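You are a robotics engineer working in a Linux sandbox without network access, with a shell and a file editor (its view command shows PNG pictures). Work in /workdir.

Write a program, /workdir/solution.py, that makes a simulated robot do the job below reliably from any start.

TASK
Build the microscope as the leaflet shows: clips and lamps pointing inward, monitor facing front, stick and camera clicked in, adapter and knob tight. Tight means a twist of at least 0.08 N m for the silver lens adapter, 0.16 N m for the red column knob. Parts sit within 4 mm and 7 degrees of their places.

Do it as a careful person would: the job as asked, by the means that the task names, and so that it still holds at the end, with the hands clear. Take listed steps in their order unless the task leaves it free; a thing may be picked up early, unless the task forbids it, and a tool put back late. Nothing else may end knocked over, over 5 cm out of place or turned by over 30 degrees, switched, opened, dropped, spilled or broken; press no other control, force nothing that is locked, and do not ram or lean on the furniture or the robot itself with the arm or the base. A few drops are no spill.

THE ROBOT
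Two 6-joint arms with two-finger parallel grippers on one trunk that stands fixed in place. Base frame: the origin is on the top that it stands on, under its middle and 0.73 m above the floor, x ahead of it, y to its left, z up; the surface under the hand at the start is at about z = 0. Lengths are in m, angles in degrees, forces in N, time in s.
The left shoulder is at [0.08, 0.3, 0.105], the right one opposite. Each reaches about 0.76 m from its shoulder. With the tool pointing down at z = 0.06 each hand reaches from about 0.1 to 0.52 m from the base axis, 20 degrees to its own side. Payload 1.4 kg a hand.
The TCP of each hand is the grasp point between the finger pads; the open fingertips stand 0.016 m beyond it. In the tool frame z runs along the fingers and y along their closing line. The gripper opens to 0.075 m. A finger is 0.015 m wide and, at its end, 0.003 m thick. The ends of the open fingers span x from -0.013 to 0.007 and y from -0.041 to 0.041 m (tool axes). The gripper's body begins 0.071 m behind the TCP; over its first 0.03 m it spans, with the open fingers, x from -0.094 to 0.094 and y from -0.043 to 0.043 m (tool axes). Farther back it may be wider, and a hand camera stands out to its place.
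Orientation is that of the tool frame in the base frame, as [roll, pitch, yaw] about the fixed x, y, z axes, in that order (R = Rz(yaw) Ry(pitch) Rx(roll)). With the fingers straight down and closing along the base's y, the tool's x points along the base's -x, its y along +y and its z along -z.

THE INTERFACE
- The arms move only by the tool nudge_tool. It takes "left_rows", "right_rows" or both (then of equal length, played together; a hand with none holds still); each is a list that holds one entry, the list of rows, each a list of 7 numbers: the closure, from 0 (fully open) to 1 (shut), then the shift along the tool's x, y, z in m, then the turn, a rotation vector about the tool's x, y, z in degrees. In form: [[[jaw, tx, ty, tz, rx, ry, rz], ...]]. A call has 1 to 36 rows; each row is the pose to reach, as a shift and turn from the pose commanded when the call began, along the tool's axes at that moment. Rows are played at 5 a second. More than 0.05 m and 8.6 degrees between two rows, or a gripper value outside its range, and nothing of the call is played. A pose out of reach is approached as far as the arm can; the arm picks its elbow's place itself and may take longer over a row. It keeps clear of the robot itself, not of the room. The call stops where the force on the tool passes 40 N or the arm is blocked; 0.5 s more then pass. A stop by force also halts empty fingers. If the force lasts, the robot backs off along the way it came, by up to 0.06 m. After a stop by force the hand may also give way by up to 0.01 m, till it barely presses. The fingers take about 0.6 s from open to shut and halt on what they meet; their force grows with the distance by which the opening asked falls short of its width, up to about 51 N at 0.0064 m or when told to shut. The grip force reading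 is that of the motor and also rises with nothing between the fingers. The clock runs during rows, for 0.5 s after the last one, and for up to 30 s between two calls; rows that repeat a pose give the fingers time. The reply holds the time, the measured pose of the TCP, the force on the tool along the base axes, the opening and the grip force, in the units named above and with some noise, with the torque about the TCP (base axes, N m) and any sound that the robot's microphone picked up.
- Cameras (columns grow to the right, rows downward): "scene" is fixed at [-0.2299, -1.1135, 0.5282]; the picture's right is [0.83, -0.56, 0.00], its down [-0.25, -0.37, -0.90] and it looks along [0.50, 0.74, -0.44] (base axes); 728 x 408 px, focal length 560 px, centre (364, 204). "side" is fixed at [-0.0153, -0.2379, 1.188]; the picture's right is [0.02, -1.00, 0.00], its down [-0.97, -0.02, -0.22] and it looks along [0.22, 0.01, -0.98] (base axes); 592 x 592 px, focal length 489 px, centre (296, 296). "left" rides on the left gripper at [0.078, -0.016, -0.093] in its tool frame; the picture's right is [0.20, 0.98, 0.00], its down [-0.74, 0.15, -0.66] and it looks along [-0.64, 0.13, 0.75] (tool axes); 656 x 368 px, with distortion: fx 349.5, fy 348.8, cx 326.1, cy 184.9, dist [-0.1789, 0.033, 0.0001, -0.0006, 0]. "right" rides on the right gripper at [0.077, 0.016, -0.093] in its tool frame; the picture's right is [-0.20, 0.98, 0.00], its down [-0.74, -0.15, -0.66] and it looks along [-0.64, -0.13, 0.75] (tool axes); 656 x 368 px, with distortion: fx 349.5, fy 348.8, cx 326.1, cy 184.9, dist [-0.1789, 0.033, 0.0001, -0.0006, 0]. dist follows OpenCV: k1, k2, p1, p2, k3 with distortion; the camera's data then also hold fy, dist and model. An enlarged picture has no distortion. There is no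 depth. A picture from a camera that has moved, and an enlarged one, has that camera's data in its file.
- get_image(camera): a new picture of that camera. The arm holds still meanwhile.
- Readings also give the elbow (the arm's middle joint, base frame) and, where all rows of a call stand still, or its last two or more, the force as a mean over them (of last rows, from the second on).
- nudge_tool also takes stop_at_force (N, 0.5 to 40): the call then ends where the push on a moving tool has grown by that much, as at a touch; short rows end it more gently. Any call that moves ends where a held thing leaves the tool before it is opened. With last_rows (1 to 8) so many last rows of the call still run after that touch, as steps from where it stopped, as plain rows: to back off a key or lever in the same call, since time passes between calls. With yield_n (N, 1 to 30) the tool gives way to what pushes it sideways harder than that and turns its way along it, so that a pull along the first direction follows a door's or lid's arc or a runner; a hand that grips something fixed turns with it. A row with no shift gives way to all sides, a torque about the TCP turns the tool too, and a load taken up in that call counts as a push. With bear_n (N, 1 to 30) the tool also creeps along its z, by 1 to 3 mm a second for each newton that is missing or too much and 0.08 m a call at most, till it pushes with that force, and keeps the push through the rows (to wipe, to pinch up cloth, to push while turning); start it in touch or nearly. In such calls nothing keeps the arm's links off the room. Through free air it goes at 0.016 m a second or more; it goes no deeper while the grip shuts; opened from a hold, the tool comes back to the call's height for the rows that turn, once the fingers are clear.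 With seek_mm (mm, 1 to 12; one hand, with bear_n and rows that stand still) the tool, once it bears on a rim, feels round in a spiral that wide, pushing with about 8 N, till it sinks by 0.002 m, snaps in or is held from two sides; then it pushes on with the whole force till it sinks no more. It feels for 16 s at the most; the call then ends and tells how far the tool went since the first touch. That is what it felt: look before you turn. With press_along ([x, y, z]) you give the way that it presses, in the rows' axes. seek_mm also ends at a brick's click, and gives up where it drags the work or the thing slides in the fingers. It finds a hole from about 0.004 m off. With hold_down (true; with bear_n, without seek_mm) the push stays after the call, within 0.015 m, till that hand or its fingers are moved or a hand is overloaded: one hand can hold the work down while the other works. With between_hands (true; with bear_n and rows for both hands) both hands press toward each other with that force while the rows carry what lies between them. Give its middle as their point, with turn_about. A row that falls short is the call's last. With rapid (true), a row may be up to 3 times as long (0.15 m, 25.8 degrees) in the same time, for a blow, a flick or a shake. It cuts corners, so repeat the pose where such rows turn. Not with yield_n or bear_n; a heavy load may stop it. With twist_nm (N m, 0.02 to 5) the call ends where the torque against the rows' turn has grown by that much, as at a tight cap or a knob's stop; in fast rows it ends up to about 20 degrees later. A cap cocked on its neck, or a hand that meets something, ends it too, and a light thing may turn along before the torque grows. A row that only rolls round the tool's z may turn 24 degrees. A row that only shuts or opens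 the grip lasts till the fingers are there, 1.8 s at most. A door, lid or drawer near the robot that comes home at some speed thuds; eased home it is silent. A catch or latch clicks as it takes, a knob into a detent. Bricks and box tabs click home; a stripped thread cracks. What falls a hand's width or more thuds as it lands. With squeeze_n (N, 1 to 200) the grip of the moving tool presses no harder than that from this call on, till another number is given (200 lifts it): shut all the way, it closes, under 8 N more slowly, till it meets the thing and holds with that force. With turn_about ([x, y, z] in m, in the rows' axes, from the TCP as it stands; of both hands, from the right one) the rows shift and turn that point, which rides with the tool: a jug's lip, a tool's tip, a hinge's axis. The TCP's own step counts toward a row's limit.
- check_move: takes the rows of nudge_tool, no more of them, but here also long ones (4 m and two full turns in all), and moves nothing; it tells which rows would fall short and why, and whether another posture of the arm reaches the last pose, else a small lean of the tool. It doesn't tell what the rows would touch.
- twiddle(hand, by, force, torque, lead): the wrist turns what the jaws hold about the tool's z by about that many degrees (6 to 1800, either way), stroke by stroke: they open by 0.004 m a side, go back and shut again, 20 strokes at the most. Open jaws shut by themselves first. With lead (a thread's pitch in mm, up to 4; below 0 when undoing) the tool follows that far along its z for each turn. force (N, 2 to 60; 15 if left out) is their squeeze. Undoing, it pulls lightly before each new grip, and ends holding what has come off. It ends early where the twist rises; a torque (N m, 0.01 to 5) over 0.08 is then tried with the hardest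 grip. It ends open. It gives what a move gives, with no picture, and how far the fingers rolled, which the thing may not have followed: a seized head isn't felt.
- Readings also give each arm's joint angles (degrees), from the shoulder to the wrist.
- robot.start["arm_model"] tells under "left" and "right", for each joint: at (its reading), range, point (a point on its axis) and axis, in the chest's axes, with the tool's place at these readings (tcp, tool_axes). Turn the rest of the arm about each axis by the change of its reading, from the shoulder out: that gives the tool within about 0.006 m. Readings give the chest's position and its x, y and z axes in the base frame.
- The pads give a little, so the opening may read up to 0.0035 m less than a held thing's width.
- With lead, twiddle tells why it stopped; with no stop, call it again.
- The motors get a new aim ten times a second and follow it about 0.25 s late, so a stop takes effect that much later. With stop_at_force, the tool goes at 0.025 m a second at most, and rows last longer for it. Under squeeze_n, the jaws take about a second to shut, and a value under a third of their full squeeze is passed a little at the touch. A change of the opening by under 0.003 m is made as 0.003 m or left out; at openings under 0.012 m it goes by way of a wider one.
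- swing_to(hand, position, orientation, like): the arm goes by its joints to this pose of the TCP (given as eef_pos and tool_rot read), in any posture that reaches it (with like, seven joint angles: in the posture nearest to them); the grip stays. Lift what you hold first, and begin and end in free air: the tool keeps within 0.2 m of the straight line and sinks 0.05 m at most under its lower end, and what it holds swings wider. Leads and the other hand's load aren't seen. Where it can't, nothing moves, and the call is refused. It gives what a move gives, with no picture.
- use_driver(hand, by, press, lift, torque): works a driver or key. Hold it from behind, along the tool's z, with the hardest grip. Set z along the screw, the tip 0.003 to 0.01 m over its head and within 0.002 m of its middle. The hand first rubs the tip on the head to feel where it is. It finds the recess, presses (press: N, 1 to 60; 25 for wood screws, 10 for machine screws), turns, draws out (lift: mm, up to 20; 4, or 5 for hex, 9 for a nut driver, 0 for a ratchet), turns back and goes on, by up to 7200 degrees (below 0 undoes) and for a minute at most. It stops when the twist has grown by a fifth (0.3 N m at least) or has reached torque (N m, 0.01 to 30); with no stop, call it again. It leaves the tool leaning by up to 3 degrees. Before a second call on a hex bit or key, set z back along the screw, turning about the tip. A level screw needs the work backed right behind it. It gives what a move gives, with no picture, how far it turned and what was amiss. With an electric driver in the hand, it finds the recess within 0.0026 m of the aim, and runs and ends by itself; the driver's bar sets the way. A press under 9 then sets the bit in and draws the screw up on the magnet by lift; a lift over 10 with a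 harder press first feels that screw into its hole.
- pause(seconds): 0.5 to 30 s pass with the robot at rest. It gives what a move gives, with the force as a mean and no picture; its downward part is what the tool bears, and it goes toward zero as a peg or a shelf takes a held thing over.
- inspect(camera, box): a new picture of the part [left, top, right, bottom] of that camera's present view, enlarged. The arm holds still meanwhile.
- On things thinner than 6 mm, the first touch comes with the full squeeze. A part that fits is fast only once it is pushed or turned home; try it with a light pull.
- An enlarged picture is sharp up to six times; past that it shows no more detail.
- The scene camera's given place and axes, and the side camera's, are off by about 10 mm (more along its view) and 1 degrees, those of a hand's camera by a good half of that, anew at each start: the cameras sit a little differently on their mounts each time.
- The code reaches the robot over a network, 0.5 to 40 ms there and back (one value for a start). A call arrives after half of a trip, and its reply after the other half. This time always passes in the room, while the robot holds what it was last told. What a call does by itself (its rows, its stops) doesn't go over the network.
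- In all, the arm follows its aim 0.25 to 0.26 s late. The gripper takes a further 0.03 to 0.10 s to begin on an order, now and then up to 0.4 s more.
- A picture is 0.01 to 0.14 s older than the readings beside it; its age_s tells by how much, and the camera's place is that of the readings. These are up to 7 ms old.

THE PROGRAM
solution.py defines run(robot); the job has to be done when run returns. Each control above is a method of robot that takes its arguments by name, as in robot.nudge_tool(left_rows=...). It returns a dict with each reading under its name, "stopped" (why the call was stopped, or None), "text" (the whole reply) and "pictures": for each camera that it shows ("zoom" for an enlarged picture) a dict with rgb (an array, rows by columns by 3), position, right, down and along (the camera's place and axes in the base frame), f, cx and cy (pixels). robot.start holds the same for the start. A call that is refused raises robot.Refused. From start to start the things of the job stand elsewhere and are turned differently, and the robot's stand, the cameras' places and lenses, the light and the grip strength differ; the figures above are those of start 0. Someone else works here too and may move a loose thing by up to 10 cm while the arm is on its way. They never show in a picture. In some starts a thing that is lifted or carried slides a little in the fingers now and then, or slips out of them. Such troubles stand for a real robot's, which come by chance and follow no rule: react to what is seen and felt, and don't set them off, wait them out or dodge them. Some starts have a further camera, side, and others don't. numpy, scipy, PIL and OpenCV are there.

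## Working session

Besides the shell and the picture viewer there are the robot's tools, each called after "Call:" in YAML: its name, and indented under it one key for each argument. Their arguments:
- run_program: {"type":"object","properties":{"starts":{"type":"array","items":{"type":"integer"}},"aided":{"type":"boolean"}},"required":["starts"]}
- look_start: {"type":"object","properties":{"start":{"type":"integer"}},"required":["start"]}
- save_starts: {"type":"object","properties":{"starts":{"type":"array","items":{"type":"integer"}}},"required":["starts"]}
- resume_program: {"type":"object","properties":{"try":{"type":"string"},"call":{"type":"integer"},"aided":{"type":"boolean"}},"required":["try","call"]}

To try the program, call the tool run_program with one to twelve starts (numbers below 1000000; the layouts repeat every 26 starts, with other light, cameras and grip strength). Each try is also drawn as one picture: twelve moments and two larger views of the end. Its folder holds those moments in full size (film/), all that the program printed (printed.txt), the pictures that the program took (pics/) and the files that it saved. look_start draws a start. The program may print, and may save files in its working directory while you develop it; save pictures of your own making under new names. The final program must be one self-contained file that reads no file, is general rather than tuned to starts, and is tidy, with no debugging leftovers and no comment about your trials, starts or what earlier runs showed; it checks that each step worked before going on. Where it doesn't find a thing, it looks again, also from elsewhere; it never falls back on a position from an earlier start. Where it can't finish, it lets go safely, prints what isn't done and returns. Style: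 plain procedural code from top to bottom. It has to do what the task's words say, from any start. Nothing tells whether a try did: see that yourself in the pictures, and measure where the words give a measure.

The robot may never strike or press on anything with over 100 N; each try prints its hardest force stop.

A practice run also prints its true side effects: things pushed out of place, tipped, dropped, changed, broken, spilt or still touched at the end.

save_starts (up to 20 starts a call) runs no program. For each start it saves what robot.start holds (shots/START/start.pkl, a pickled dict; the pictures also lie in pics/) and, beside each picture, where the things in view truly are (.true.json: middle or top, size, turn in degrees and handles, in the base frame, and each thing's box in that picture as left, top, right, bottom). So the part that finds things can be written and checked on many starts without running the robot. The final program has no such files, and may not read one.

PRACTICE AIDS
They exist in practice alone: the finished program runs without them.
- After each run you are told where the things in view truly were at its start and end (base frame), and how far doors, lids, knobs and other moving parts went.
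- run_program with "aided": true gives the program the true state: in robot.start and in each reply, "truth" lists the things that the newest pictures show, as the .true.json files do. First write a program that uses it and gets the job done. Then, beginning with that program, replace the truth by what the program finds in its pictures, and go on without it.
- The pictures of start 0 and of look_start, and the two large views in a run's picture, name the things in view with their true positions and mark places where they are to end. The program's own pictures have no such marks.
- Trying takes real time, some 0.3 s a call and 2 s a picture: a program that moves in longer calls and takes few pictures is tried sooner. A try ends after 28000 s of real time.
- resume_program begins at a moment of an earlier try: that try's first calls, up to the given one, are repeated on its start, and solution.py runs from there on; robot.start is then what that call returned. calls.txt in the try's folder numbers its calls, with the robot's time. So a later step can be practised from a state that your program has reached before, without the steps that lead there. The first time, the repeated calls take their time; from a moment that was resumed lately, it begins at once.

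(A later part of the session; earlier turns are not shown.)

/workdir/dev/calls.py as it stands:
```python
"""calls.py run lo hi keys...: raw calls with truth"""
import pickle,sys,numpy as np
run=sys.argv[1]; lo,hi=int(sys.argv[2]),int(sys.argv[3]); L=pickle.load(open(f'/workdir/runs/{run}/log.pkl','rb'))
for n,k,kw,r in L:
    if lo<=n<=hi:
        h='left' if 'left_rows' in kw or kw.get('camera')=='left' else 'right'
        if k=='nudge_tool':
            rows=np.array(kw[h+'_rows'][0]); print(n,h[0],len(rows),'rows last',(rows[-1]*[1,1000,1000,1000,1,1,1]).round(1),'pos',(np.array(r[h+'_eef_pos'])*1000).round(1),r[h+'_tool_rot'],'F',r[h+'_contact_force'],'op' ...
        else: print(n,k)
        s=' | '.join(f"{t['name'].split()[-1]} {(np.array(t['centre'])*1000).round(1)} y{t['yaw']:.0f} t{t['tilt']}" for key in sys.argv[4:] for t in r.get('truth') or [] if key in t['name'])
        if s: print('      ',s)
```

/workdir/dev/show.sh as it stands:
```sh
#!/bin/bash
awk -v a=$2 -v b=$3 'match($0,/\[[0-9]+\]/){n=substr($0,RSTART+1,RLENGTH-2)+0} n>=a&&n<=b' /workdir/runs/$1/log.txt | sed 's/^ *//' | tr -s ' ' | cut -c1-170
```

Call:
run_program:
  starts: [30,32,33,34,38,39,40,43,70,73,80,57]
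  aided: true

```text
start 30: the program ran to its end; ended at 1483 s after 884 calls; force stops 0; side effects: none; picture: runs/039_start30/film.png
truly, at the start (base frame, m): blue stage plate middle [0.173, -0.135, 0.005], turned -68.0 degrees; stage clip middle [0.199, 0.019, 0.007], turned -80.0 degrees; spot lamp middle [0.339, -0.015, 0.051], turned -12.0 degrees; stage clip middle [0.252, 0.021, 0.007], turned -98.0 degrees; spot lamp middle [0.327, -0.073, 0.051], turned -12.0 degrees; long column sleeve middle [0.395, -0.144, 0.039], turned -95.0 degrees; short column sleeve middle [0.398, -0.048, 0.023], turned -76.0 degrees; focus arm middle [0.176, -0.51, 0.014], turned -84.0 degrees; zoom lens middle [0.162, -0.602, 0.046], turned -78.0 degrees; grey monitor bracket middle [0.375, -0.567, 0.011], turned -88.0 degrees; small monitor middle [0.509, -0.594, 0.045], turned -62.0 degrees; red memory stick middle [0.305, -0.128, 0.031], turned -102.0 degrees; silver lens adapter middle [0.17, -0.693, 0.012], turned -96.0 degrees; blue camera middle [0.278, -0.598, 0.021], turned -122.0 degrees; red column knob middle [0.335, -0.693, 0.009], turned -117.0 degrees; white dock middle [0.36, 0.295, 0.026], turned -90.0 degrees
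truly, at the end (base frame, m): blue stage plate middle [0.24, -0.32, 0.025], turned 90.0 degrees; stage clip middle [0.239, -0.287, 0.037], turned -93.0 degrees; spot lamp middle [0.24, -0.389, 0.053], turned 89.0 degrees; stage clip middle [0.24, -0.354, 0.037], turned 91.0 degrees; spot lamp middle [0.24, -0.251, 0.053], turned -90.0 degrees; long column sleeve middle [0.333, -0.321, 0.059], turned -90.0 degrees; short column sleeve middle [0.333, -0.321, 0.149], turned 180.0 degrees; focus arm middle [0.284, -0.32, 0.111], turned -90.0 degrees; zoom lens middle [0.239, -0.32, 0.112], turned 155.0 degrees; grey monitor bracket middle [0.331, -0.385, 0.182], turned -92.0 degrees; small monitor middle [0.33, -0.414, 0.217], turned -92.0 degrees; red memory stick middle [0.317, -0.258, 0.033], turned -91.0 degrees; silver lens adapter middle [0.238, -0.32, 0.164], turned 141.0 degrees; blue camera middle [0.238, -0.32, 0.189], turned -172.0 degrees; red column knob middle [0.333, -0.32, 0.198], turned 9.0 degrees; white dock middle [0.36, 0.445, 0.026], turned -90.0 degrees
base [ 265.02 -320.43    0.      0.      0.      0.29]
[617] >> Fitting the knob: the knob is not where it was.
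   [625] BASE [ 0.4 -0.6 -0.1 -0.  -0.  -0.2] 0.76
[631] found again knob [ 318. -597.    0.    0.   -0.    0.] err=[ 1.3 -1.4  0.1] tilt=[-0. -0.] yaw=0.0
[883] >> The microscope is built.
real s 2118 in calls 1714 cpu 138 MB 443

start 32: the program ran to its end; ended at 1533 s after 902 calls; force stops 0; side effects: none; picture: runs/039_start32/film.png
truly, at the start (base frame, m): blue stage plate middle [0.19, -0.121, 0.005], turned -64.0 degrees; stage clip middle [0.185, 0.001, 0.007], turned -83.0 degrees; spot lamp middle [0.297, -0.035, 0.051], turned 12.0 degrees; stage clip middle [0.301, 0.03, 0.007], turned -59.0 degrees; spot lamp middle [0.309, -0.094, 0.051], turned 12.0 degrees; long column sleeve middle [0.406, -0.252, 0.039], turned -101.0 degrees; short column sleeve middle [0.386, -0.179, 0.023], turned -106.0 degrees; focus arm middle [0.183, -0.496, 0.014], turned -70.0 degrees; zoom lens middle [0.172, -0.594, 0.046], turned -68.0 degrees; grey monitor bracket middle [0.471, -0.454, 0.011], turned -86.0 degrees; small monitor middle [0.407, -0.73, 0.045], turned -71.0 degrees; red memory stick middle [0.31, -0.153, 0.031], turned -78.0 degrees; silver lens adapter middle [0.097, -0.639, 0.012], turned -79.0 degrees; blue camera middle [0.302, -0.601, 0.021], turned -84.0 degrees; red column knob middle [0.265, -0.674, 0.009], turned -91.0 degrees; white dock middle [0.36, 0.295, 0.026], turned -90.0 degrees
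truly, at the end (base frame, m): blue stage plate middle [0.241, -0.32, 0.025], turned -90.0 degrees; stage clip middle [0.241, -0.354, 0.037], turned 91.0 degrees; spot lamp middle [0.24, -0.389, 0.053], turned 90.0 degrees; stage clip middle [0.24, -0.287, 0.037], turned -94.0 degrees; spot lamp middle [0.24, -0.251, 0.053], turned -90.0 degrees; long column sleeve middle [0.334, -0.32, 0.059], turned -90.0 degrees; short column sleeve middle [0.334, -0.32, 0.149], turned -90.0 degrees; focus arm middle [0.284, -0.32, 0.111], turned -90.0 degrees; zoom lens middle [0.24, -0.32, 0.112], turned -99.0 degrees; grey monitor bracket middle [0.333, -0.385, 0.182], turned -91.0 degrees; small monitor middle [0.332, -0.414, 0.216], turned -91.0 degrees; red memory stick middle [0.318, -0.258, 0.033], turned 89.0 degrees; silver lens adapter middle [0.239, -0.321, 0.164], turned -112.0 degrees; blue camera middle [0.239, -0.321, 0.189], turned -27.0 degrees; red column knob middle [0.334, -0.32, 0.198], turned -17.0 degrees; white dock middle [0.36, 0.445, 0.026], turned -90.0 degrees
base [ 265.42 -322.1     0.      0.      0.      0.16]
[901] >> The microscope is built.
real s 2165 in calls 1689 cpu 150 MB 449

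start 33: the program did not end by itself; ended at 380 s after 162 calls; force stops 0; side effects: ms clip0 is still touched; picture: runs/039_start33/film.png
truly, at the start (base frame, m): blue stage plate middle [0.152, -0.104, 0.005], turned -66.0 degrees; stage clip middle [0.15, 0.014, 0.007], turned -68.0 degrees; spot lamp middle [0.312, -0.052, 0.051], turned -2.0 degrees; stage clip middle [0.283, 0.025, 0.007], turned -77.0 degrees; spot lamp middle [0.31, -0.112, 0.051], turned -2.0 degrees; long column sleeve middle [0.378, -0.153, 0.039], turned -97.0 degrees; short column sleeve middle [0.423, -0.029, 0.023], turned -66.0 degrees; focus arm middle [0.279, -0.509, 0.014], turned -86.0 degrees; zoom lens middle [0.127, -0.577, 0.046], turned -89.0 degrees; grey monitor bracket middle [0.509, -0.437, 0.011], turned -67.0 degrees; small monitor middle [0.498, -0.664, 0.045], turned -74.0 degrees; red memory stick middle [0.297, -0.169, 0.031], turned -92.0 degrees; silver lens adapter middle [0.209, -0.718, 0.012], turned -103.0 degrees; blue camera middle [0.298, -0.581, 0.021], turned -102.0 degrees; red column knob middle [0.329, -0.686, 0.009], turned -86.0 degrees; white dock middle [0.36, 0.295, 0.026], turned -90.0 degrees
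truly, at the end (base frame, m): blue stage plate middle [0.24, -0.32, 0.025], turned 89.0 degrees; stage clip middle [0.241, -0.286, 0.049], turned -90.0 degrees; spot lamp middle [0.312, -0.052, 0.051], turned -2.0 degrees; stage clip middle [0.283, 0.025, 0.007], turned -77.0 degrees; spot lamp middle [0.31, -0.112, 0.051], turned -2.0 degrees; long column sleeve middle [0.378, -0.153, 0.039], turned -97.0 degrees; short column sleeve middle [0.423, -0.029, 0.023], turned -66.0 degrees; focus arm middle [0.279, -0.509, 0.014], turned -86.0 degrees; zoom lens middle [0.127, -0.577, 0.046], turned -89.0 degrees; grey monitor bracket middle [0.509, -0.437, 0.011], turned -67.0 degrees; small monitor middle [0.498, -0.664, 0.045], turned -74.0 degrees; red memory stick middle [0.297, -0.169, 0.031], turned -92.0 degrees; silver lens adapter middle [0.209, -0.718, 0.012], turned -103.0 degrees; blue camera middle [0.298, -0.581, 0.021], turned -102.0 degrees; red column knob middle [0.329, -0.686, 0.009], turned -86.0 degrees; microscope base middle [0.265, -0.32, 0.101], turned -90.0 degrees
base [ 265.77 -321.02    0.      0.      0.     -0.08]

start 34: the program ran to its end; ended at 1602 s after 903 calls; force stops 1, the hardest at 40 N; side effects: none; picture: runs/039_start34/film.png
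truly, at the start (base frame, m): blue stage plate middle [0.153, -0.134, 0.005], turned -81.0 degrees; stage clip middle [0.221, 0.048, 0.007], turned -90.0 degrees; spot lamp middle [0.324, -0.018, 0.051], turned 0.0 degrees; stage clip middle [0.258, -0.102, 0.007], turned -124.0 degrees; spot lamp middle [0.324, -0.078, 0.051], turned 0.0 degrees; long column sleeve middle [0.379, -0.131, 0.039], turned -71.0 degrees; short column sleeve middle [0.392, -0.074, 0.023], turned -72.0 degrees; focus arm middle [0.279, -0.471, 0.014], turned -87.0 degrees; zoom lens middle [0.226, -0.584, 0.046], turned -100.0 degrees; grey monitor bracket middle [0.408, -0.535, 0.011], turned -77.0 degrees; small monitor middle [0.431, -0.71, 0.045], turned -61.0 degrees; red memory stick middle [0.314, -0.136, 0.031], turned -90.0 degrees; silver lens adapter middle [0.22, -0.716, 0.012], turned -123.0 degrees; blue camera middle [0.306, -0.56, 0.021], turned -54.0 degrees; red column knob middle [0.339, -0.676, 0.009], turned -103.0 degrees; white dock middle [0.36, 0.295, 0.026], turned -90.0 degrees
truly, at the end (base frame, m): blue stage plate middle [0.241, -0.32, 0.025], turned 89.0 degrees; stage clip middle [0.24, -0.354, 0.037], turned 91.0 degrees; spot lamp middle [0.24, -0.389, 0.053], turned 90.0 degrees; stage clip middle [0.24, -0.286, 0.037], turned -93.0 degrees; spot lamp middle [0.241, -0.251, 0.053], turned -90.0 degrees; long column sleeve middle [0.334, -0.32, 0.059], turned -90.0 degrees; short column sleeve middle [0.333, -0.32, 0.149], turned -90.0 degrees; focus arm middle [0.284, -0.32, 0.111], turned -90.0 degrees; zoom lens middle [0.24, -0.32, 0.112], turned -173.0 degrees; grey monitor bracket middle [0.331, -0.385, 0.182], turned -92.0 degrees; small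 monitor middle [0.33, -0.414, 0.217], turned -92.0 degrees; red memory stick middle [0.317, -0.258, 0.033], turned -91.0 degrees; silver lens adapter middle [0.239, -0.321, 0.164], turned -179.0 degrees; blue camera middle [0.238, -0.321, 0.189], turned -31.0 degrees; red column knob middle [0.333, -0.32, 0.198], turned -166.0 degrees; white dock middle [0.36, 0.445, 0.026], turned -90.0 degrees
base [ 264.91 -322.14    0.      0.      0.      0.12]
[625] >> Fitting the bracket: the arm was stopped on its way.
   [636] BASE [-0.4 -0.5 -0.2  0.2  0.1 -0.5] 0.63
[642] found again bracket [ 402. -481.   -1.   -0.    0.  -71.] err=[-0.3 -1.6 -0.8] tilt=[ 0. -0.] yaw=0.2
[902] >> The microscope is built.
real s 2166 in calls 1645 cpu 157 MB 432

start 38: the program ran to its end; ended at 1566 s after 961 calls; force stops 0; side effects: none; picture: runs/039_start38/film.png
truly, at the start (base frame, m): blue stage plate middle [0.237, -0.126, 0.005], turned -109.0 degrees; stage clip middle [0.117, -0.008, 0.007], turned -98.0 degrees; spot lamp middle [0.33, -0.011, 0.051], turned 5.0 degrees; stage clip middle [0.159, -0.023, 0.007], turned -93.0 degrees; spot lamp middle [0.335, -0.071, 0.051], turned 5.0 degrees; long column sleeve middle [0.395, -0.196, 0.039], turned -116.0 degrees; short column sleeve middle [0.397, -0.141, 0.023], turned -76.0 degrees; focus arm middle [0.167, -0.509, 0.014], turned -89.0 degrees; zoom lens middle [0.112, -0.583, 0.046], turned -67.0 degrees; grey monitor bracket middle [0.435, -0.548, 0.011], turned -108.0 degrees; small monitor middle [0.376, -0.717, 0.045], turned -112.0 degrees; red memory stick middle [0.33, -0.129, 0.031], turned -85.0 degrees; silver lens adapter middle [0.211, -0.702, 0.012], turned -86.0 degrees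; blue camera middle [0.266, -0.598, 0.021], turned -109.0 degrees; red column knob middle [0.289, -0.715, 0.009], turned -83.0 degrees; white dock middle [0.36, 0.295, 0.026], turned -90.0 degrees
truly, at the end (base frame, m): blue stage plate middle [0.241, -0.32, 0.025], turned 90.0 degrees; stage clip middle [0.24, -0.354, 0.037], turned 94.0 degrees; spot lamp middle [0.241, -0.389, 0.053], turned 90.0 degrees; stage clip middle [0.241, -0.286, 0.037], turned -91.0 degrees; spot lamp middle [0.241, -0.251, 0.053], turned -90.0 degrees; long column sleeve middle [0.335, -0.32, 0.059], turned -90.0 degrees; short column sleeve middle [0.334, -0.32, 0.149], turned -90.0 degrees; focus arm middle [0.285, -0.32, 0.111], turned -90.0 degrees; zoom lens middle [0.241, -0.321, 0.112], turned -175.0 degrees; grey monitor bracket middle [0.333, -0.385, 0.182], turned -91.0 degrees; small monitor middle [0.331, -0.414, 0.216], turned -91.0 degrees; red memory stick middle [0.318, -0.258, 0.033], turned -91.0 degrees; silver lens adapter middle [0.24, -0.321, 0.164], turned 166.0 degrees; blue camera middle [0.239, -0.321, 0.189], turned -40.0 degrees; red column knob middle [0.334, -0.32, 0.198], turned 17.0 degrees; wooden monitor holder middle [0.375, -0.715, 0.009], turned -113.0 degrees
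base [ 265.07 -320.11    0.      0.      0.     -0.08]
[960] >> The microscope is built.
real s 2208 in calls 1694 cpu 145 MB 427

start 39: the program ran to its end; ended at 1871 s after 1066 calls; force stops 0; side effects: none; picture: runs/039_start39/film.png
truly, at the start (base frame, m): blue stage plate middle [0.157, -0.139, 0.005], turned -63.0 degrees; stage clip middle [0.057, -0.091, 0.007], turned -65.0 degrees; spot lamp middle [0.334, -0.056, 0.051], turned -3.0 degrees; stage clip middle [0.184, -0.012, 0.007], turned -96.0 degrees; spot lamp middle [0.331, -0.116, 0.051], turned -3.0 degrees; long column sleeve middle [0.418, -0.194, 0.039], turned -98.0 degrees; short column sleeve middle [0.424, -0.061, 0.023], turned -122.0 degrees; focus arm middle [0.219, -0.476, 0.014], turned -95.0 degrees; zoom lens middle [0.144, -0.572, 0.046], turned -56.0 degrees; grey monitor bracket middle [0.407, -0.47, 0.011], turned -97.0 degrees; small monitor middle [0.472, -0.734, 0.045], turned -111.0 degrees; red memory stick middle [0.318, -0.173, 0.031], turned -93.0 degrees; silver lens adapter middle [0.122, -0.688, 0.012], turned -56.0 degrees; blue camera middle [0.304, -0.585, 0.021], turned -114.0 degrees; red column knob middle [0.272, -0.697, 0.009], turned -51.0 degrees; white dock middle [0.36, 0.295, 0.026], turned -90.0 degrees
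truly, at the end (base frame, m): blue stage plate middle [0.241, -0.32, 0.025], turned 90.0 degrees; stage clip middle [0.24, -0.353, 0.037], turned 92.0 degrees; spot lamp middle [0.24, -0.389, 0.053], turned 90.0 degrees; stage clip middle [0.24, -0.287, 0.037], turned -93.0 degrees; spot lamp middle [0.241, -0.251, 0.053], turned -90.0 degrees; long column sleeve middle [0.334, -0.32, 0.059], turned 180.0 degrees; short column sleeve middle [0.334, -0.32, 0.149], turned 180.0 degrees; focus arm middle [0.284, -0.32, 0.111], turned -90.0 degrees; zoom lens middle [0.24, -0.32, 0.112], turned 17.0 degrees; grey monitor bracket middle [0.332, -0.385, 0.182], turned -91.0 degrees; small monitor middle [0.331, -0.414, 0.217], turned -91.0 degrees; red memory stick middle [0.318, -0.258, 0.033], turned -91.0 degrees; silver lens adapter middle [0.239, -0.32, 0.164], turned -112.0 degrees; blue camera middle [0.238, -0.32, 0.189], turned -136.0 degrees; red column knob middle [0.334, -0.32, 0.198], turned 9.0 degrees; white dock middle [0.36, 0.445, 0.026], turned -90.0 degrees
base [ 265.28 -320.9     0.      0.      0.      0.32]
[445] >> Fitting the adapter: the adapter is not where it was.
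   [453] BASE [-0.4  1.1  0.8  0.   0.1 -0. ] 0.66
[463] found again adapter [ 109. -593.    0.   -0.    0.    0.] err=[ 3.9 -2.1  0.3] tilt=[0. 0.] yaw=0.0
[1065] >> The microscope is built.
real s 2498 in calls 2102 cpu 188 MB 480

start 40: the program ran to its end; ended at 1781 s after 1025 calls; force stops 1, the hardest at 40 N; side effects: none; picture: runs/039_start40/film.png
truly, at the start (base frame, m): blue stage plate middle [0.189, -0.1, 0.005], turned -83.0 degrees; stage clip middle [0.079, -0.069, 0.007], turned -111.0 degrees; spot lamp middle [0.329, -0.044, 0.051], turned -14.0 degrees; stage clip middle [0.306, 0.025, 0.007], turned -90.0 degrees; spot lamp middle [0.315, -0.102, 0.051], turned -14.0 degrees; long column sleeve middle [0.391, -0.136, 0.039], turned -82.0 degrees; short column sleeve middle [0.403, -0.069, 0.023], turned -75.0 degrees; focus arm middle [0.275, -0.484, 0.014], turned -97.0 degrees; zoom lens middle [0.097, -0.578, 0.046], turned -65.0 degrees; grey monitor bracket middle [0.447, -0.538, 0.011], turned -103.0 degrees; small monitor middle [0.503, -0.718, 0.045], turned -118.0 degrees; red memory stick middle [0.29, -0.156, 0.031], turned -104.0 degrees; silver lens adapter middle [0.205, -0.649, 0.012], turned -68.0 degrees; blue camera middle [0.25, -0.569, 0.021], turned -100.0 degrees; red column knob middle [0.372, -0.659, 0.009], turned -99.0 degrees; white dock middle [0.36, 0.295, 0.026], turned -90.0 degrees
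truly, at the end (base frame, m): blue stage plate middle [0.243, -0.32, 0.025], turned 90.0 degrees; stage clip middle [0.243, -0.286, 0.037], turned -93.0 degrees; spot lamp middle [0.244, -0.389, 0.053], turned 89.0 degrees; stage clip middle [0.244, -0.354, 0.037], turned 90.0 degrees; spot lamp middle [0.243, -0.251, 0.053], turned -89.0 degrees; long column sleeve middle [0.336, -0.32, 0.059], turned -90.0 degrees; short column sleeve middle [0.336, -0.32, 0.149], turned -180.0 degrees; focus arm middle [0.287, -0.32, 0.111], turned -90.0 degrees; zoom lens middle [0.242, -0.321, 0.112], turned -83.0 degrees; grey monitor bracket middle [0.335, -0.385, 0.183], turned -91.0 degrees; small monitor middle [0.334, -0.414, 0.217], turned -91.0 degrees; red memory stick middle [0.32, -0.258, 0.033], turned -91.0 degrees; silver lens adapter middle [0.241, -0.321, 0.164], turned 54.0 degrees; blue camera middle [0.241, -0.321, 0.189], turned -75.0 degrees; red column knob middle [0.336, -0.32, 0.198], turned -74.0 degrees; white dock middle [0.36, 0.445, 0.026], turned -90.0 degrees
base [ 264.97 -320.72    0.      0.      0.     -0.09]
[1024] >> The microscope is built.
real s 2462 in calls 1876 cpu 215 MB 502

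start 43: the program ran to its end; ended at 1708 s after 929 calls; force stops 0; side effects: none; picture: runs/039_start43/film.png
truly, at the start (base frame, m): blue stage plate middle [0.141, -0.105, 0.005], turned -111.0 degrees; stage clip middle [0.303, 0.026, 0.007], turned -125.0 degrees; spot lamp middle [0.308, -0.048, 0.051], turned 1.0 degrees; stage clip middle [0.235, -0.098, 0.007], turned -59.0 degrees; spot lamp middle [0.309, -0.108, 0.051], turned 1.0 degrees; long column sleeve middle [0.371, -0.155, 0.039], turned -108.0 degrees; short column sleeve middle [0.385, -0.069, 0.023], turned -100.0 degrees; focus arm middle [0.206, -0.527, 0.014], turned -93.0 degrees; zoom lens middle [0.154, -0.605, 0.046], turned -68.0 degrees; grey monitor bracket middle [0.395, -0.564, 0.011], turned -90.0 degrees; small monitor middle [0.477, -0.604, 0.045], turned -105.0 degrees; red memory stick middle [0.3, -0.166, 0.031], turned -89.0 degrees; silver lens adapter middle [0.238, -0.714, 0.012], turned -127.0 degrees; blue camera middle [0.33, -0.504, 0.021], turned -84.0 degrees; red column knob middle [0.233, -0.651, 0.009], turned -122.0 degrees; white dock middle [0.36, 0.295, 0.026], turned -90.0 degrees
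truly, at the end (base frame, m): blue stage plate middle [0.242, -0.321, 0.025], turned 90.0 degrees; stage clip middle [0.242, -0.354, 0.037], turned 94.0 degrees; spot lamp middle [0.243, -0.389, 0.053], turned 90.0 degrees; stage clip middle [0.243, -0.287, 0.037], turned -90.0 degrees; spot lamp middle [0.243, -0.251, 0.053], turned -90.0 degrees; long column sleeve middle [0.336, -0.32, 0.059], turned -90.0 degrees; short column sleeve middle [0.336, -0.32, 0.149], turned -90.0 degrees; focus arm middle [0.286, -0.32, 0.111], turned -90.0 degrees; zoom lens middle [0.242, -0.321, 0.112], turned -115.0 degrees; grey monitor bracket middle [0.335, -0.384, 0.182], turned -91.0 degrees; small monitor middle [0.334, -0.413, 0.217], turned -91.0 degrees; red memory stick middle [0.319, -0.258, 0.033], turned -91.0 degrees; silver lens adapter middle [0.241, -0.321, 0.164], turned 146.0 degrees; blue camera middle [0.241, -0.321, 0.189], turned -86.0 degrees; red column knob middle [0.336, -0.32, 0.197], turned -166.0 degrees; white dock middle [0.36, 0.445, 0.026], turned -90.0 degrees
base [ 265.38 -320.78    0.      0.      0.     -0.1 ]
[922] turned first clip
[927] >> The microscope is built.
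real s 2273 in calls 1783 cpu 177 MB 450

start 70: the program did not end by itself; ended at 582 s after 292 calls; force stops 0; side effects: none; picture: runs/039_start70/film.png
truly, at the start (base frame, m): blue stage plate middle [0.257, 0.123, 0.005], turned -80.0 degrees; stage clip middle [0.177, 0.234, 0.007], turned -125.0 degrees; spot lamp middle [0.377, 0.249, 0.051], turned 1.0 degrees; stage clip middle [0.242, 0.256, 0.007], turned -76.0 degrees; spot lamp middle [0.379, 0.189, 0.051], turned 1.0 degrees; long column sleeve middle [0.451, 0.12, 0.039], turned -106.0 degrees; short column sleeve middle [0.435, 0.193, 0.023], turned -105.0 degrees; focus arm middle [0.194, -0.218, 0.014], turned -97.0 degrees; zoom lens middle [0.165, -0.323, 0.046], turned -90.0 degrees; grey monitor bracket middle [0.506, -0.208, 0.011], turned -96.0 degrees; small monitor middle [0.524, -0.378, 0.045], turned -82.0 degrees; red memory stick middle [0.369, 0.131, 0.031], turned -89.0 degrees; silver lens adapter middle [0.254, -0.315, 0.012], turned -88.0 degrees; blue camera middle [0.349, -0.325, 0.021], turned -79.0 degrees; red column knob middle [0.305, -0.453, 0.009], turned -93.0 degrees; black divider middle [0.397, 0.402, 0.036], turned 0.0 degrees
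truly, at the end (base frame, m): blue stage plate middle [0.29, -0.069, 0.025], turned -90.0 degrees; stage clip middle [0.289, -0.036, 0.037], turned -91.0 degrees; spot lamp middle [0.377, 0.251, 0.051], turned 1.0 degrees; stage clip middle [0.29, -0.103, 0.037], turned 87.0 degrees; spot lamp middle [0.378, 0.192, 0.051], turned 1.0 degrees; long column sleeve middle [0.451, 0.12, 0.039], turned -106.0 degrees; short column sleeve middle [0.435, 0.193, 0.023], turned -105.0 degrees; focus arm middle [0.194, -0.218, 0.014], turned -97.0 degrees; zoom lens middle [0.165, -0.323, 0.046], turned -90.0 degrees; grey monitor bracket middle [0.506, -0.208, 0.011], turned -96.0 degrees; small monitor middle [0.524, -0.378, 0.045], turned -82.0 degrees; red memory stick middle [0.367, -0.008, 0.033], turned -91.0 degrees; silver lens adapter middle [0.254, -0.315, 0.012], turned -88.0 degrees; blue camera middle [0.349, -0.325, 0.021], turned -79.0 degrees; red column knob middle [0.305, -0.453, 0.009], turned -93.0 degrees; microscope base middle [0.315, -0.07, 0.101], turned -90.0 degrees
base [315.36 -70.16   0.     0.     0.    -0.07]

start 73: the program ran to its end; ended at 1918 s after 1114 calls; force stops 1, the hardest at 40 N; side effects: none; picture: runs/039_start73/film.png
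truly, at the start (base frame, m): blue stage plate middle [0.164, 0.024, 0.005], turned -89.0 degrees; stage clip middle [0.269, 0.124, 0.007], turned -108.0 degrees; spot lamp middle [0.39, 0.235, 0.051], turned -15.0 degrees; stage clip middle [0.276, 0.236, 0.007], turned -69.0 degrees; spot lamp middle [0.375, 0.177, 0.051], turned -15.0 degrees; long column sleeve middle [0.451, 0.062, 0.039], turned -125.0 degrees; short column sleeve middle [0.45, 0.16, 0.023], turned -96.0 degrees; focus arm middle [0.253, -0.237, 0.014], turned -81.0 degrees; zoom lens middle [0.165, -0.325, 0.046], turned -126.0 degrees; grey monitor bracket middle [0.508, -0.238, 0.011], turned -65.0 degrees; small monitor middle [0.409, -0.451, 0.045], turned -87.0 degrees; red memory stick middle [0.35, 0.124, 0.031], turned -105.0 degrees; silver lens adapter middle [0.244, -0.37, 0.012], turned -128.0 degrees; blue camera middle [0.378, -0.315, 0.021], turned -115.0 degrees; red column knob middle [0.309, -0.447, 0.009], turned -112.0 degrees; black divider middle [0.397, 0.402, 0.036], turned 0.0 degrees
truly, at the end (base frame, m): blue stage plate middle [0.29, -0.07, 0.025], turned -90.0 degrees; stage clip middle [0.29, -0.104, 0.037], turned 90.0 degrees; spot lamp middle [0.29, -0.139, 0.053], turned 90.0 degrees; stage clip middle [0.29, -0.037, 0.037], turned -94.0 degrees; spot lamp middle [0.29, -0.001, 0.053], turned -90.0 degrees; long column sleeve middle [0.383, -0.07, 0.059], turned 180.0 degrees; short column sleeve middle [0.383, -0.07, 0.149], turned -90.0 degrees; focus arm middle [0.333, -0.07, 0.111], turned -90.0 degrees; zoom lens middle [0.289, -0.07, 0.112], turned -104.0 degrees; grey monitor bracket middle [0.382, -0.135, 0.182], turned -91.0 degrees; small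 monitor middle [0.381, -0.163, 0.217], turned -91.0 degrees; red memory stick middle [0.367, -0.008, 0.033], turned -91.0 degrees; silver lens adapter middle [0.288, -0.07, 0.164], turned 93.0 degrees; blue camera middle [0.287, -0.071, 0.189], turned 35.0 degrees; red column knob middle [0.383, -0.07, 0.198], turned 17.0 degrees; black divider middle [0.269, 0.402, 0.036], turned 0.0 degrees
base [314.5  -68.86   0.     0.     0.    -0.18]
[1112] >> The microscope is built.
real s 2451 in calls 2023 cpu 147 MB 483

start 80: the program did not end by itself; ended at 382 s after 156 calls; force stops 0; side effects: none; picture: runs/039_start80/film.png
truly, at the start (base frame, m): blue stage plate middle [0.182, -0.127, 0.005], turned -90.0 degrees; stage clip middle [0.115, -0.055, 0.007], turned -82.0 degrees; spot lamp middle [0.294, -0.023, 0.051], turned -2.0 degrees; stage clip middle [0.202, -0.034, 0.007], turned -123.0 degrees; spot lamp middle [0.291, -0.083, 0.051], turned -2.0 degrees; long column sleeve middle [0.357, -0.131, 0.039], turned -86.0 degrees; short column sleeve middle [0.367, -0.076, 0.023], turned -105.0 degrees; focus arm middle [0.271, -0.511, 0.014], turned -95.0 degrees; zoom lens middle [0.112, -0.507, 0.046], turned -72.0 degrees; grey monitor bracket middle [0.4, -0.582, 0.011], turned -73.0 degrees; small monitor middle [0.5, -0.585, 0.045], turned -99.0 degrees; red memory stick middle [0.279, -0.14, 0.031], turned -92.0 degrees; silver lens adapter middle [0.093, -0.664, 0.012], turned -102.0 degrees; blue camera middle [0.211, -0.594, 0.021], turned -76.0 degrees; red column knob middle [0.282, -0.717, 0.009], turned -73.0 degrees; white dock middle [0.36, 0.295, 0.026], turned -90.0 degrees
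truly, at the end (base frame, m): blue stage plate middle [0.182, -0.127, 0.005], turned -90.0 degrees; stage clip middle [0.115, -0.055, 0.007], turned -82.0 degrees; spot lamp middle [0.294, -0.023, 0.051], turned -2.0 degrees; stage clip middle [0.202, -0.034, 0.007], turned -123.0 degrees; spot lamp middle [0.291, -0.083, 0.051], turned -2.0 degrees; long column sleeve middle [0.357, -0.131, 0.039], turned -86.0 degrees; short column sleeve middle [0.367, -0.076, 0.023], turned -105.0 degrees; focus arm middle [0.271, -0.511, 0.014], turned -95.0 degrees; zoom lens middle [0.112, -0.507, 0.046], turned -72.0 degrees; grey monitor bracket middle [0.4, -0.582, 0.011], turned -73.0 degrees; small monitor middle [0.5, -0.585, 0.045], turned -99.0 degrees; red memory stick middle [0.279, -0.14, 0.031], turned -92.0 degrees; silver lens adapter middle [0.093, -0.664, 0.012], turned -102.0 degrees; blue camera middle [0.211, -0.594, 0.021], turned -76.0 degrees; red column knob middle [0.282, -0.717, 0.009], turned -73.0 degrees; red scrap tray middle [0.15, -0.98, 0.012], turned -90.0 degrees
base [ 264.89 -320.38    0.      0.      0.      0.12]

start 57: the program ran to its end; ended at 1828 s after 1040 calls; force stops 0; side effects: none; picture: runs/039_start57/film.png
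truly, at the start (base frame, m): blue stage plate middle [0.239, -0.052, 0.005], turned -115.0 degrees; stage clip middle [0.315, -0.026, 0.007], turned -84.0 degrees; spot lamp middle [0.385, -0.008, 0.051], turned -1.0 degrees; stage clip middle [0.218, 0.074, 0.007], turned -63.0 degrees; spot lamp middle [0.384, -0.068, 0.051], turned -1.0 degrees; long column sleeve middle [0.431, -0.137, 0.039], turned -96.0 degrees; short column sleeve middle [0.438, 0.037, 0.023], turned -105.0 degrees; focus arm middle [0.243, -0.434, 0.014], turned -98.0 degrees; zoom lens middle [0.191, -0.536, 0.046], turned -70.0 degrees; grey monitor bracket middle [0.548, -0.409, 0.011], turned -92.0 degrees; small monitor middle [0.532, -0.579, 0.045], turned -56.0 degrees; red memory stick middle [0.373, -0.126, 0.031], turned -91.0 degrees; silver lens adapter middle [0.268, -0.636, 0.012], turned -79.0 degrees; blue camera middle [0.274, -0.517, 0.021], turned -85.0 degrees; red column knob middle [0.35, -0.529, 0.009], turned -106.0 degrees; white dock middle [0.41, 0.345, 0.026], turned -90.0 degrees
truly, at the end (base frame, m): blue stage plate middle [0.291, -0.27, 0.025], turned -90.0 degrees; stage clip middle [0.291, -0.236, 0.037], turned -92.0 degrees; spot lamp middle [0.291, -0.339, 0.053], turned 89.0 degrees; stage clip middle [0.291, -0.303, 0.037], turned 91.0 degrees; spot lamp middle [0.292, -0.2, 0.053], turned -91.0 degrees; long column sleeve middle [0.385, -0.269, 0.059], turned -90.0 degrees; short column sleeve middle [0.384, -0.27, 0.149], turned 179.0 degrees; focus arm middle [0.335, -0.269, 0.111], turned -90.0 degrees; zoom lens middle [0.291, -0.27, 0.112], turned 34.0 degrees; grey monitor bracket middle [0.383, -0.334, 0.182], turned -91.0 degrees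; small monitor middle [0.382, -0.363, 0.217], turned -91.0 degrees; red memory stick middle [0.368, -0.208, 0.033], turned -91.0 degrees; silver lens adapter middle [0.29, -0.27, 0.164], turned -42.0 degrees; blue camera middle [0.289, -0.27, 0.189], turned 4.0 degrees; red column knob middle [0.384, -0.27, 0.197], turned -166.0 degrees; white dock middle [0.41, 0.495, 0.026], turned -90.0 degrees
base [ 314.59 -269.25    0.      0.      0.     -0.09]
[162] >> Fitting the clip: the second clip is not where it was.
   [171] BASE [ 0.4 -0.4  0.3  0.2  0.  -0.2] 0.68
[177] found again second clip [ 294.   56.   -0.    0.   -0. -101.] err=[ 0.7  0.6 -0.1] tilt=[-0. -0.] yaw=-17.4
[256] turned second clip
[1038] >> The microscope is built.
real s 2432 in calls 1911 cpu 216 MB 474
```

```bash
cd /workdir; for s in 33 70 80; do echo == $s; tail -4 runs/039_start$s/log.txt | cut -c1-200; tail -5 runs/039_start$s/printed.txt | cut -c1-200; tail -2 runs/039_start$s/calls.txt | cut -c1-200; done; free -m; cat /sys/fs/cgroup/memory.max /sys/fs/cgroup/memory.events 2>/dev/null; dmesg 2>/dev/null | tail -5 | cut -c1-200; df -h /workdir | tail -1
```

```text
== 33
   [161] r first clip 0.31 d=[-2.  -1.2  0.9 -0.1  0.1  0. ] err=[-0.9 -0.1 -7.6] tilt=[ 0.1 -0.3] yaw=-0.3
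   [161] r first clip 0.09 d=[-0.8 -0.5  0.7  0.1 -0.1  0. ] err=[ -0.2  -1.2 -16.8] tilt=[-0. -0.] yaw=-0.3
   [161] r first clip 0.52 d=[-0.1  0.3 -0.   0.2 -0.2  0.1] err=[ 0.6 -2.   0.4] tilt=[-0.1  0.1] yaw=-0.2
   [161] load True [ 1.4 -0.4 -1.2  0.   0.7 -0.1]
base [ 265.77 -321.02    0.      0.      0.     -0.08]
161 367.8 s inspect
162 380.1 s inspect
== 70
   [289] press 10 l tool [359.95  -5.8   45.03] q [-54.  20.  18. -71. -36. -41.] F [0.3, 0.6, 7.6] M [-0.03, -0.2, 0.01] open 8.3 t 577.9
   [290]  heard: snap
   [290] press 14 l tool [359.61  -4.52  39.27] q [-54.  21.  18. -72. -36. -41.] F [0.5, -1.3, 12.1] M [-0.1, -0.17, 0.03] open 8.3 t 579.3
   [290] click_in True
base [315.36 -70.16   0.     0.     0.    -0.07]
291 580.6 s nudge_tool
292 581.9 s nudge_tool
== 80
   [76] r base 0.70 d=[ 0.2 -0.7  0.2 -0.  -0.1 -0.1] 
base [ 264.89 -320.38    0.      0.      0.      0.12]
   [83] tongue (0.3, 'err=[ 1.  -0.3 -0.3] tilt=[ 0. -0.] yaw=0.1')
   [92] tongue (-1.2, 'err=[ 0.9 -1.2 -0.3] tilt=[0. 0.] yaw=-1.9')
base [ 264.89 -320.38    0.      0.      0.      0.12]
155 381.6 s nudge_tool
156 381.6 s inspect
               total        used        free      shared  buff/cache   available
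Mem:            3984         383        3035          13         811        3600
Swap:              0           0           0
/dev/vda        252G   11G   71G  13% /
```

```bash
cd /workdir; for s in 34 40 73; do echo == $s; grep -n "40 N\|force on the tool\|blocked" runs/039_start$s/log.txt | cut -c1-200 | head; done
```

```text
== 34
476:   [431] stopped in row 1 (right hand): the force on the tool passed its limit at 40 N (the readings are from after the stop) stops so far: 1, the hardest at 40 N stopped in row 1 (right hand): th
477:   [432]  stops so far: 1, the hardest at 40 N
479:   [433]  stops so far: 1, the hardest at 40 N
481:   [434]  stops so far: 1, the hardest at 40 N
483:   [435]  stops so far: 1, the hardest at 40 N
484:   [436]  stops so far: 1, the hardest at 40 N
485:   [437]  stops so far: 1, the hardest at 40 N
486:   [438]  stops so far: 1, the hardest at 40 N
487:   [439]  stops so far: 1, the hardest at 40 N
489:   [440]  stops so far: 1, the hardest at 40 N
== 40
359:   [359] stopped in row 25 (right hand): the force on the tool changed by as much as was asked; the commanded pose now lies on the row's line, as far along as the tool got stopped in row 25 (right
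362:   [362] stopped in row 8 (right hand): the force on the tool changed by as much as was asked; the commanded pose now lies on the row's line, as far along as the tool got stopped in row 8 (right h
365:   [365] stopped in row 9 (right hand): the force on the tool changed by as much as was asked; the commanded pose now lies on the row's line, as far along as the tool got stopped in row 9 (right h
516:   [512] stopped in row 1 (right hand): the force on the tool passed its limit at 40 N (the readings are from after the stop) stops so far: 1, the hardest at 40 N stopped in row 1 (right hand): th
517:   [513]  stops so far: 1, the hardest at 40 N
518:   [514]  stops so far: 1, the hardest at 40 N
519:   [515]  stops so far: 1, the hardest at 40 N
520:   [516]  stops so far: 1, the hardest at 40 N
521:   [517]  stops so far: 1, the hardest at 40 N
523:   [518]  stops so far: 1, the hardest at 40 N
== 73
475:   [494] stopped in row 35 (left hand): the force on the tool changed by as much as was asked; the commanded pose now lies on the row's line, as far along as the tool got stopped in row 35 (left h
629:   [641] stopped in row 1 (right hand): the force on the tool passed its limit at 40 N (the readings are from after the stop) stops so far: 1, the hardest at 40 N stopped in row 1 (right hand): th
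630:   [642]  stops so far: 1, the hardest at 40 N
631:   [643]  stops so far: 1, the hardest at 40 N
632:   [644]  stops so far: 1, the hardest at 40 N
634:   [645]  stops so far: 1, the hardest at 40 N
636:   [646]  stops so far: 1, the hardest at 40 N
638:   [647]  stops so far: 1, the hardest at 40 N
640:   [648]  stops so far: 1, the hardest at 40 N
642:   [649]  stops so far: 1, the hardest at 40 N
```

```bash
cd /workdir; for p in "34 431" "40 512" "73 641"; do set -- $p; echo == $1; awk -v n=$2 '/=====/{s=$0} /PLAN/{p=$0} {if (match($0,/\[[0-9]+\]/)) {k=substr($0,RSTART+1,RLENGTH-2)+0; if (k==n && !d) {print s; print p; d=1}}}' runs/039_start$1/log.txt; sh dev/show.sh 039_start$1 $(($2-8)) $(($2+8)) | grep -v "stops so far: 1, the hardest at 40 N$" | cut -c1-200; python3 dev/calls.py 039_start$1 $(($2-4)) $(($2+3)) | cut -c1-220; done
```

```text
== 34
===== adapter 722.5 1029
   [399] PLAN adapter 0.02 r+12
[424] wiped [-0.6 0.3 1.6 -0. 0.5 -0.6] [-1.5, 0.5, -2.6] q [ -5. -24. 21. -9. -4. -19.]
[425] engage True [-0.8 0.2 -4.8 0.1 0.6 -0.9]
[425] stroke (np.int64(45), np.int64(-75))
[426] twist 0.094 [ -1.5 -0.2 1.2 1.2 -0.3 -39.2] [0.5, 0.5, 1.7]
[427] twist 0.052 [ -1.3 -0.3 0.9 2.1 -0.4 -74.4] [-1.5, -0.6, 1.0]
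[431] stopped in row 1 (right hand): the force on the tool passed its limit at 40 N (the readings are from after the stop) stops so far: 1, the hardest at 40 N stopped in
[432] twist 0.051 [-1.7 -1.3 -0.4 -0.8 -0.3 4.9] [1.5, 2.2, 3.8]
[433] twist 0.060 [ -1.9 -1.4 -0.9 0.6 -0.3 -34.6] [0.6, 1.9, 1.7]
[434] twist 0.116 [ -1.4 -1.2 -1.2 1.8 -0.8 -74.5] [-1.2, 1.6, 0.8]
[439] twist 0.060 [-2.8 -1.7 -1. -1.2 -0. 5.1] [2.3, 1.1, 3.6]
427 r 8 rows last [ 1.  -0.6  2.1 -0.3  7.3  0.5 34.1] pos [ 234.1 -320.1  175.1] [178.3, 16.2, 124.9] F [-1.5, -0.6, 1.0] op 0.0342   t 760.6
428 r 4 rows last [ 1.  -0.4  1.2 -1.6 -0.8 -0.7 -0.4] pos [ 234.5 -320.1  175.6] [178.4, 16.0, 124.6] F [0.1, 0.1, 1.6] op 0.0342   t 762.0
429 r 3 rows last [0.4 0.  0.  0.  0.  0.  0. ] pos [ 234.4 -320.1  175.6] [178.4, 16.0, 124.6] F [1.1, 0.3, 1.7] op 0.0451   t 763.1
430 r 29 rows last [   0.4   -7.     5.2   -2.1  -25.9   -2.6 -117.6] pos [ 239.1 -322.8  177.3] [-174.3, 12.6, -113.9] F [-2.1, -1.3, -2.6] op 0.0451   t 769.4
431 r 3 rows last [1. 0. 0. 0. 0. 0. 0.] pos [ 240.7 -324.8  178.2] [-174.0, 12.1, -113.7] F [-0.4, -0.2, -1.1] op 0.0344 stopped in row 1 (right hand): the force on the tool passed its limit at 40 N (the readings are fr
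432 r 9 rows last [ 1.   5.5  5.1  2.9  8.6  1.4 40.3] pos [ 236.4 -325.1  176.3] [-174.9, 15.6, -154.2] F [1.5, 2.2, 3.8] op 0.0344   t 772.6
433 r 9 rows last [ 1.   2.4  3.2 -1.2  8.3  1.5 39.1] pos [ 233.8 -323.5  175.5] [-178.1, 17.1, 165.5] F [0.6, 1.9, 1.7] op 0.0344   t 774.9
434 r 9 rows last [ 1.  -0.1  2.6 -0.1  8.4  0.6 39. ] pos [ 233.5 -320.2  174.7] [178.5, 16.8, 124.8] F [-1.2, 1.6, 0.8] op 0.0344   t 777.2
== 40
===== adapter 820.5 1124
   [430] PLAN adapter 0.02 r+18
[504] twist 0.049 [ -1.5 0.3 -4.5 1. 1. -45.2] [-1.2, -1.3, 11.8]
[505] twist 0.032 [ -1.5 0.4 -4.3 1.1 1. -53. ] [-1.5, -1.5, 11.1]
[506] twist 0.046 [ -1.5 0.3 -4.4 1.4 0.9 -61. ] [-1.6, -2.3, 11.1]
[507] twist 0.057 [ -1.2 0.4 -4.3 1.8 0.7 -69. ] [-1.0, -2.9, 10.1]
[508] twist 0.056 [ -1.2 0.4 -4.4 2. 0.6 -75. ] [0.0, -1.2, 11.5]
[512] stopped in row 1 (right hand): the force on the tool passed its limit at 40 N (the readings are from after the stop) stops so far: 1, the hardest at 40 N stopped in
[517] twist 0.076 [-1.3 -2.5 -3.6 -1.8 0.6 27. ] [0.4, -2.1, 14.7]
[518] twist 0.111 [-1.6 -2.1 -3.6 -1.6 0.6 18.7] [1.4, -2.4, 15.4]
[519] twist 0.074 [-1.7 -1.8 -4.5 -1.3 0.8 10.9] [1.1, -1.4, 15.7]
[520] twist 0.079 [-1.9 -1.6 -4.8 -0.8 0.8 2.8] [1.6, 0.0, 15.2]
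508 r 2 rows last [ 1.  -0.9  1.4 -0.4  1.6 -0.2  5.8] pos [ 238.  -314.5  166. ] [179.8, 15.4, 117.4] F [0.0, -1.2, 11.5] op 0.0343   t 959.1
509 r 4 rows last [  1.  -14.5  13.4 -10.7  -5.2  -4.1   1.5] pos [ 239.  -314.6  168.1] [179.1, 15.9, 117.1] F [1.0, -0.2, 6.5] op 0.0343   t 960.5
510 r 3 rows last [0.4 0.  0.  0.  0.  0.  0. ] pos [ 239.  -314.9  166.3] [179.5, 15.6, 117.1] F [-0.2, 0.3, 0.6] op 0.0452   t 961.8
511 r 16 rows last [   0.4   -6.6   -2.    -7.2  -34.8   -1.  -104.8] pos [ 235.3 -318.8  170.5] [177.2, 19.2, -133.5] F [-1.6, 1.1, -3.4] op 0.0452   t 965.5
512 r 3 rows last [1. 0. 0. 0. 0. 0. 0.] pos [ 236.8 -320.4  171.2] [177.8, 19.2, -133.1] F [0.0, -0.2, -0.3] op 0.0434 stopped in row 1 (right hand): the force on the tool passed its limit at 40 N (the readings are from
513 r 4 rows last [ 1.   1.2 -1.7 -0.4  0.5  0.5 -0.1] pos [ 236.2 -321.1  171. ] [177.9, 18.8, -133.0] F [-1.3, -0.7, 0.4] op 0.0345   t 967.6
514 r 3 rows last [0.4 0.  0.  0.  0.  0.  0. ] pos [ 236.3 -321.5  170.8] [177.9, 18.8, -133.2] F [0.1, 0.5, 1.0] op 0.0455   t 968.9
515 r 15 rows last [ 0.4 -2.6  3.  -1.3 -0.6 -0.4  0.4] pos [ 236.  -320.1  171. ] [177.6, 18.9, -133.4] F [-0.4, -0.1, -1.3] op 0.0455   t 972.5
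== 73
===== adapter 1023.4 1266
   [569] PLAN adapter 0.01 r+12
[634] twist 0.104 [-0.7 -2.2 1.6 -1.2 -0.3 24.8] [2.1, 1.4, 4.7]
[635] twist 0.040 [ -2.6 -1.8 1.7 -0.1 -0.1 -15. ] [0.2, 3.0, 5.3]
[636] twist 0.057 [ -3.3 -0.3 1.4 1.4 0.4 -54.9] [-3.9, -2.5, 1.2]
[637] twist 0.052 [ -3.7 0.1 -0.8 1.5 0.5 -62.6] [-0.7, 0.9, 16.6]
[638] twist 0.070 [ -4.1 0.8 -0.9 1.5 0.6 -70.6] [-2.6, -1.9, 12.0]
[639] twist 0.093 [ -3.9 1. -1.1 1.6 0.6 -74.4] [-5.4, -1.4, 13.0]
[641] stopped in row 1 (right hand): the force on the tool passed its limit at 40 N (the readings are from after the stop) stops so far: 1, the hardest at 40 N stopped in
[644] twist 0.033 [-2. 2.4 3.6 -1.4 -0.8 57.6] [0.5, 0.1, 13.9]
[645] twist 0.055 [-1.9 2.5 3.3 -1.2 -0.8 49.5] [-0.1, 0.6, 16.4]
[646] twist 0.063 [-1.3 2.3 3.2 -1.1 -0.6 41.5] [-1.2, 0.7, 15.7]
[647] twist 0.066 [-1.4 2.2 2.9 -1. -0.5 33.6] [1.1, 1.7, 17.4]
[648] twist 0.095 [-1.4 2. 2.9 -0.8 -0.7 25.5] [0.3, 0.8, 14.4]
[649] twist 0.065 [-1.1 1.9 2.9 -0.5 -0.5 17.7] [-0.5, 1.7, 16.2]
637 r 2 rows last [ 1.  15.4 -5.9 23.8  5.9  5.3  6.8] pos [281.5 -66.8 176.7] [178.4, 13.6, -178.9] F [-0.7, 0.9, 16.6] op 0.034   t 1158.8
638 r 2 rows last [ 1.  -0.1  0.7 -0.1  1.6  0.   7.8] pos [280.7 -65.6 176.6] [178.3, 13.0, 173.0] F [-2.6, -1.9, 12.0] op 0.034   t 1159.7
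639 r 1 rows last [ 1.  -0.   0.4 -0.1  0.8  0.   3.9] pos [280.7 -65.2 176.4] [178.3, 12.8, 169.2] F [-5.4, -1.4, 13.0] op 0.034   t 1160.5
640 r 4 rows last [  1.   -7.3   4.9 -27.7  -5.4  -3.6   0.7] pos [281.3 -65.2 178.6] [177.9, 13.0, 168.7] F [-1.8, 0.6, 3.8] op 0.034   t 1161.8
641 r 3 rows last [0.4 0.  0.  0.  0.  0.  0. ] pos [280.2 -65.2 179.3] [177.8, 12.8, 168.7] F [0.0, 0.4, 0.3] op 0.046 stopped in row 1 (right hand): the force on the tool passed its limit at 40 N (the readings are from
642 r 29 rows last [   0.4   -9.9    8.    -2.4  -29.5   -4.1 -137.3] pos [291.6 -61.9 184.2] [-174.4, 13.6, -49.6] F [-1.8, -1.7, -2.3] op 0.0452   t 1168.9
643 r 3 rows last [1. 0. 0. 0. 0. 0. 0.] pos [291.7 -63.  184. ] [-174.8, 13.4, -49.4] F [-2.2, -2.3, -0.1] op 0.0336   t 1170.6
644 r 3 rows last [ 1.   8.3 14.7 31.2 -5.2  1.2 10.2] pos [290.4 -63.  181.3] [-175.6, 13.8, -57.4] F [0.5, 0.1, 13.9] op 0.0336   t 1171.8
```

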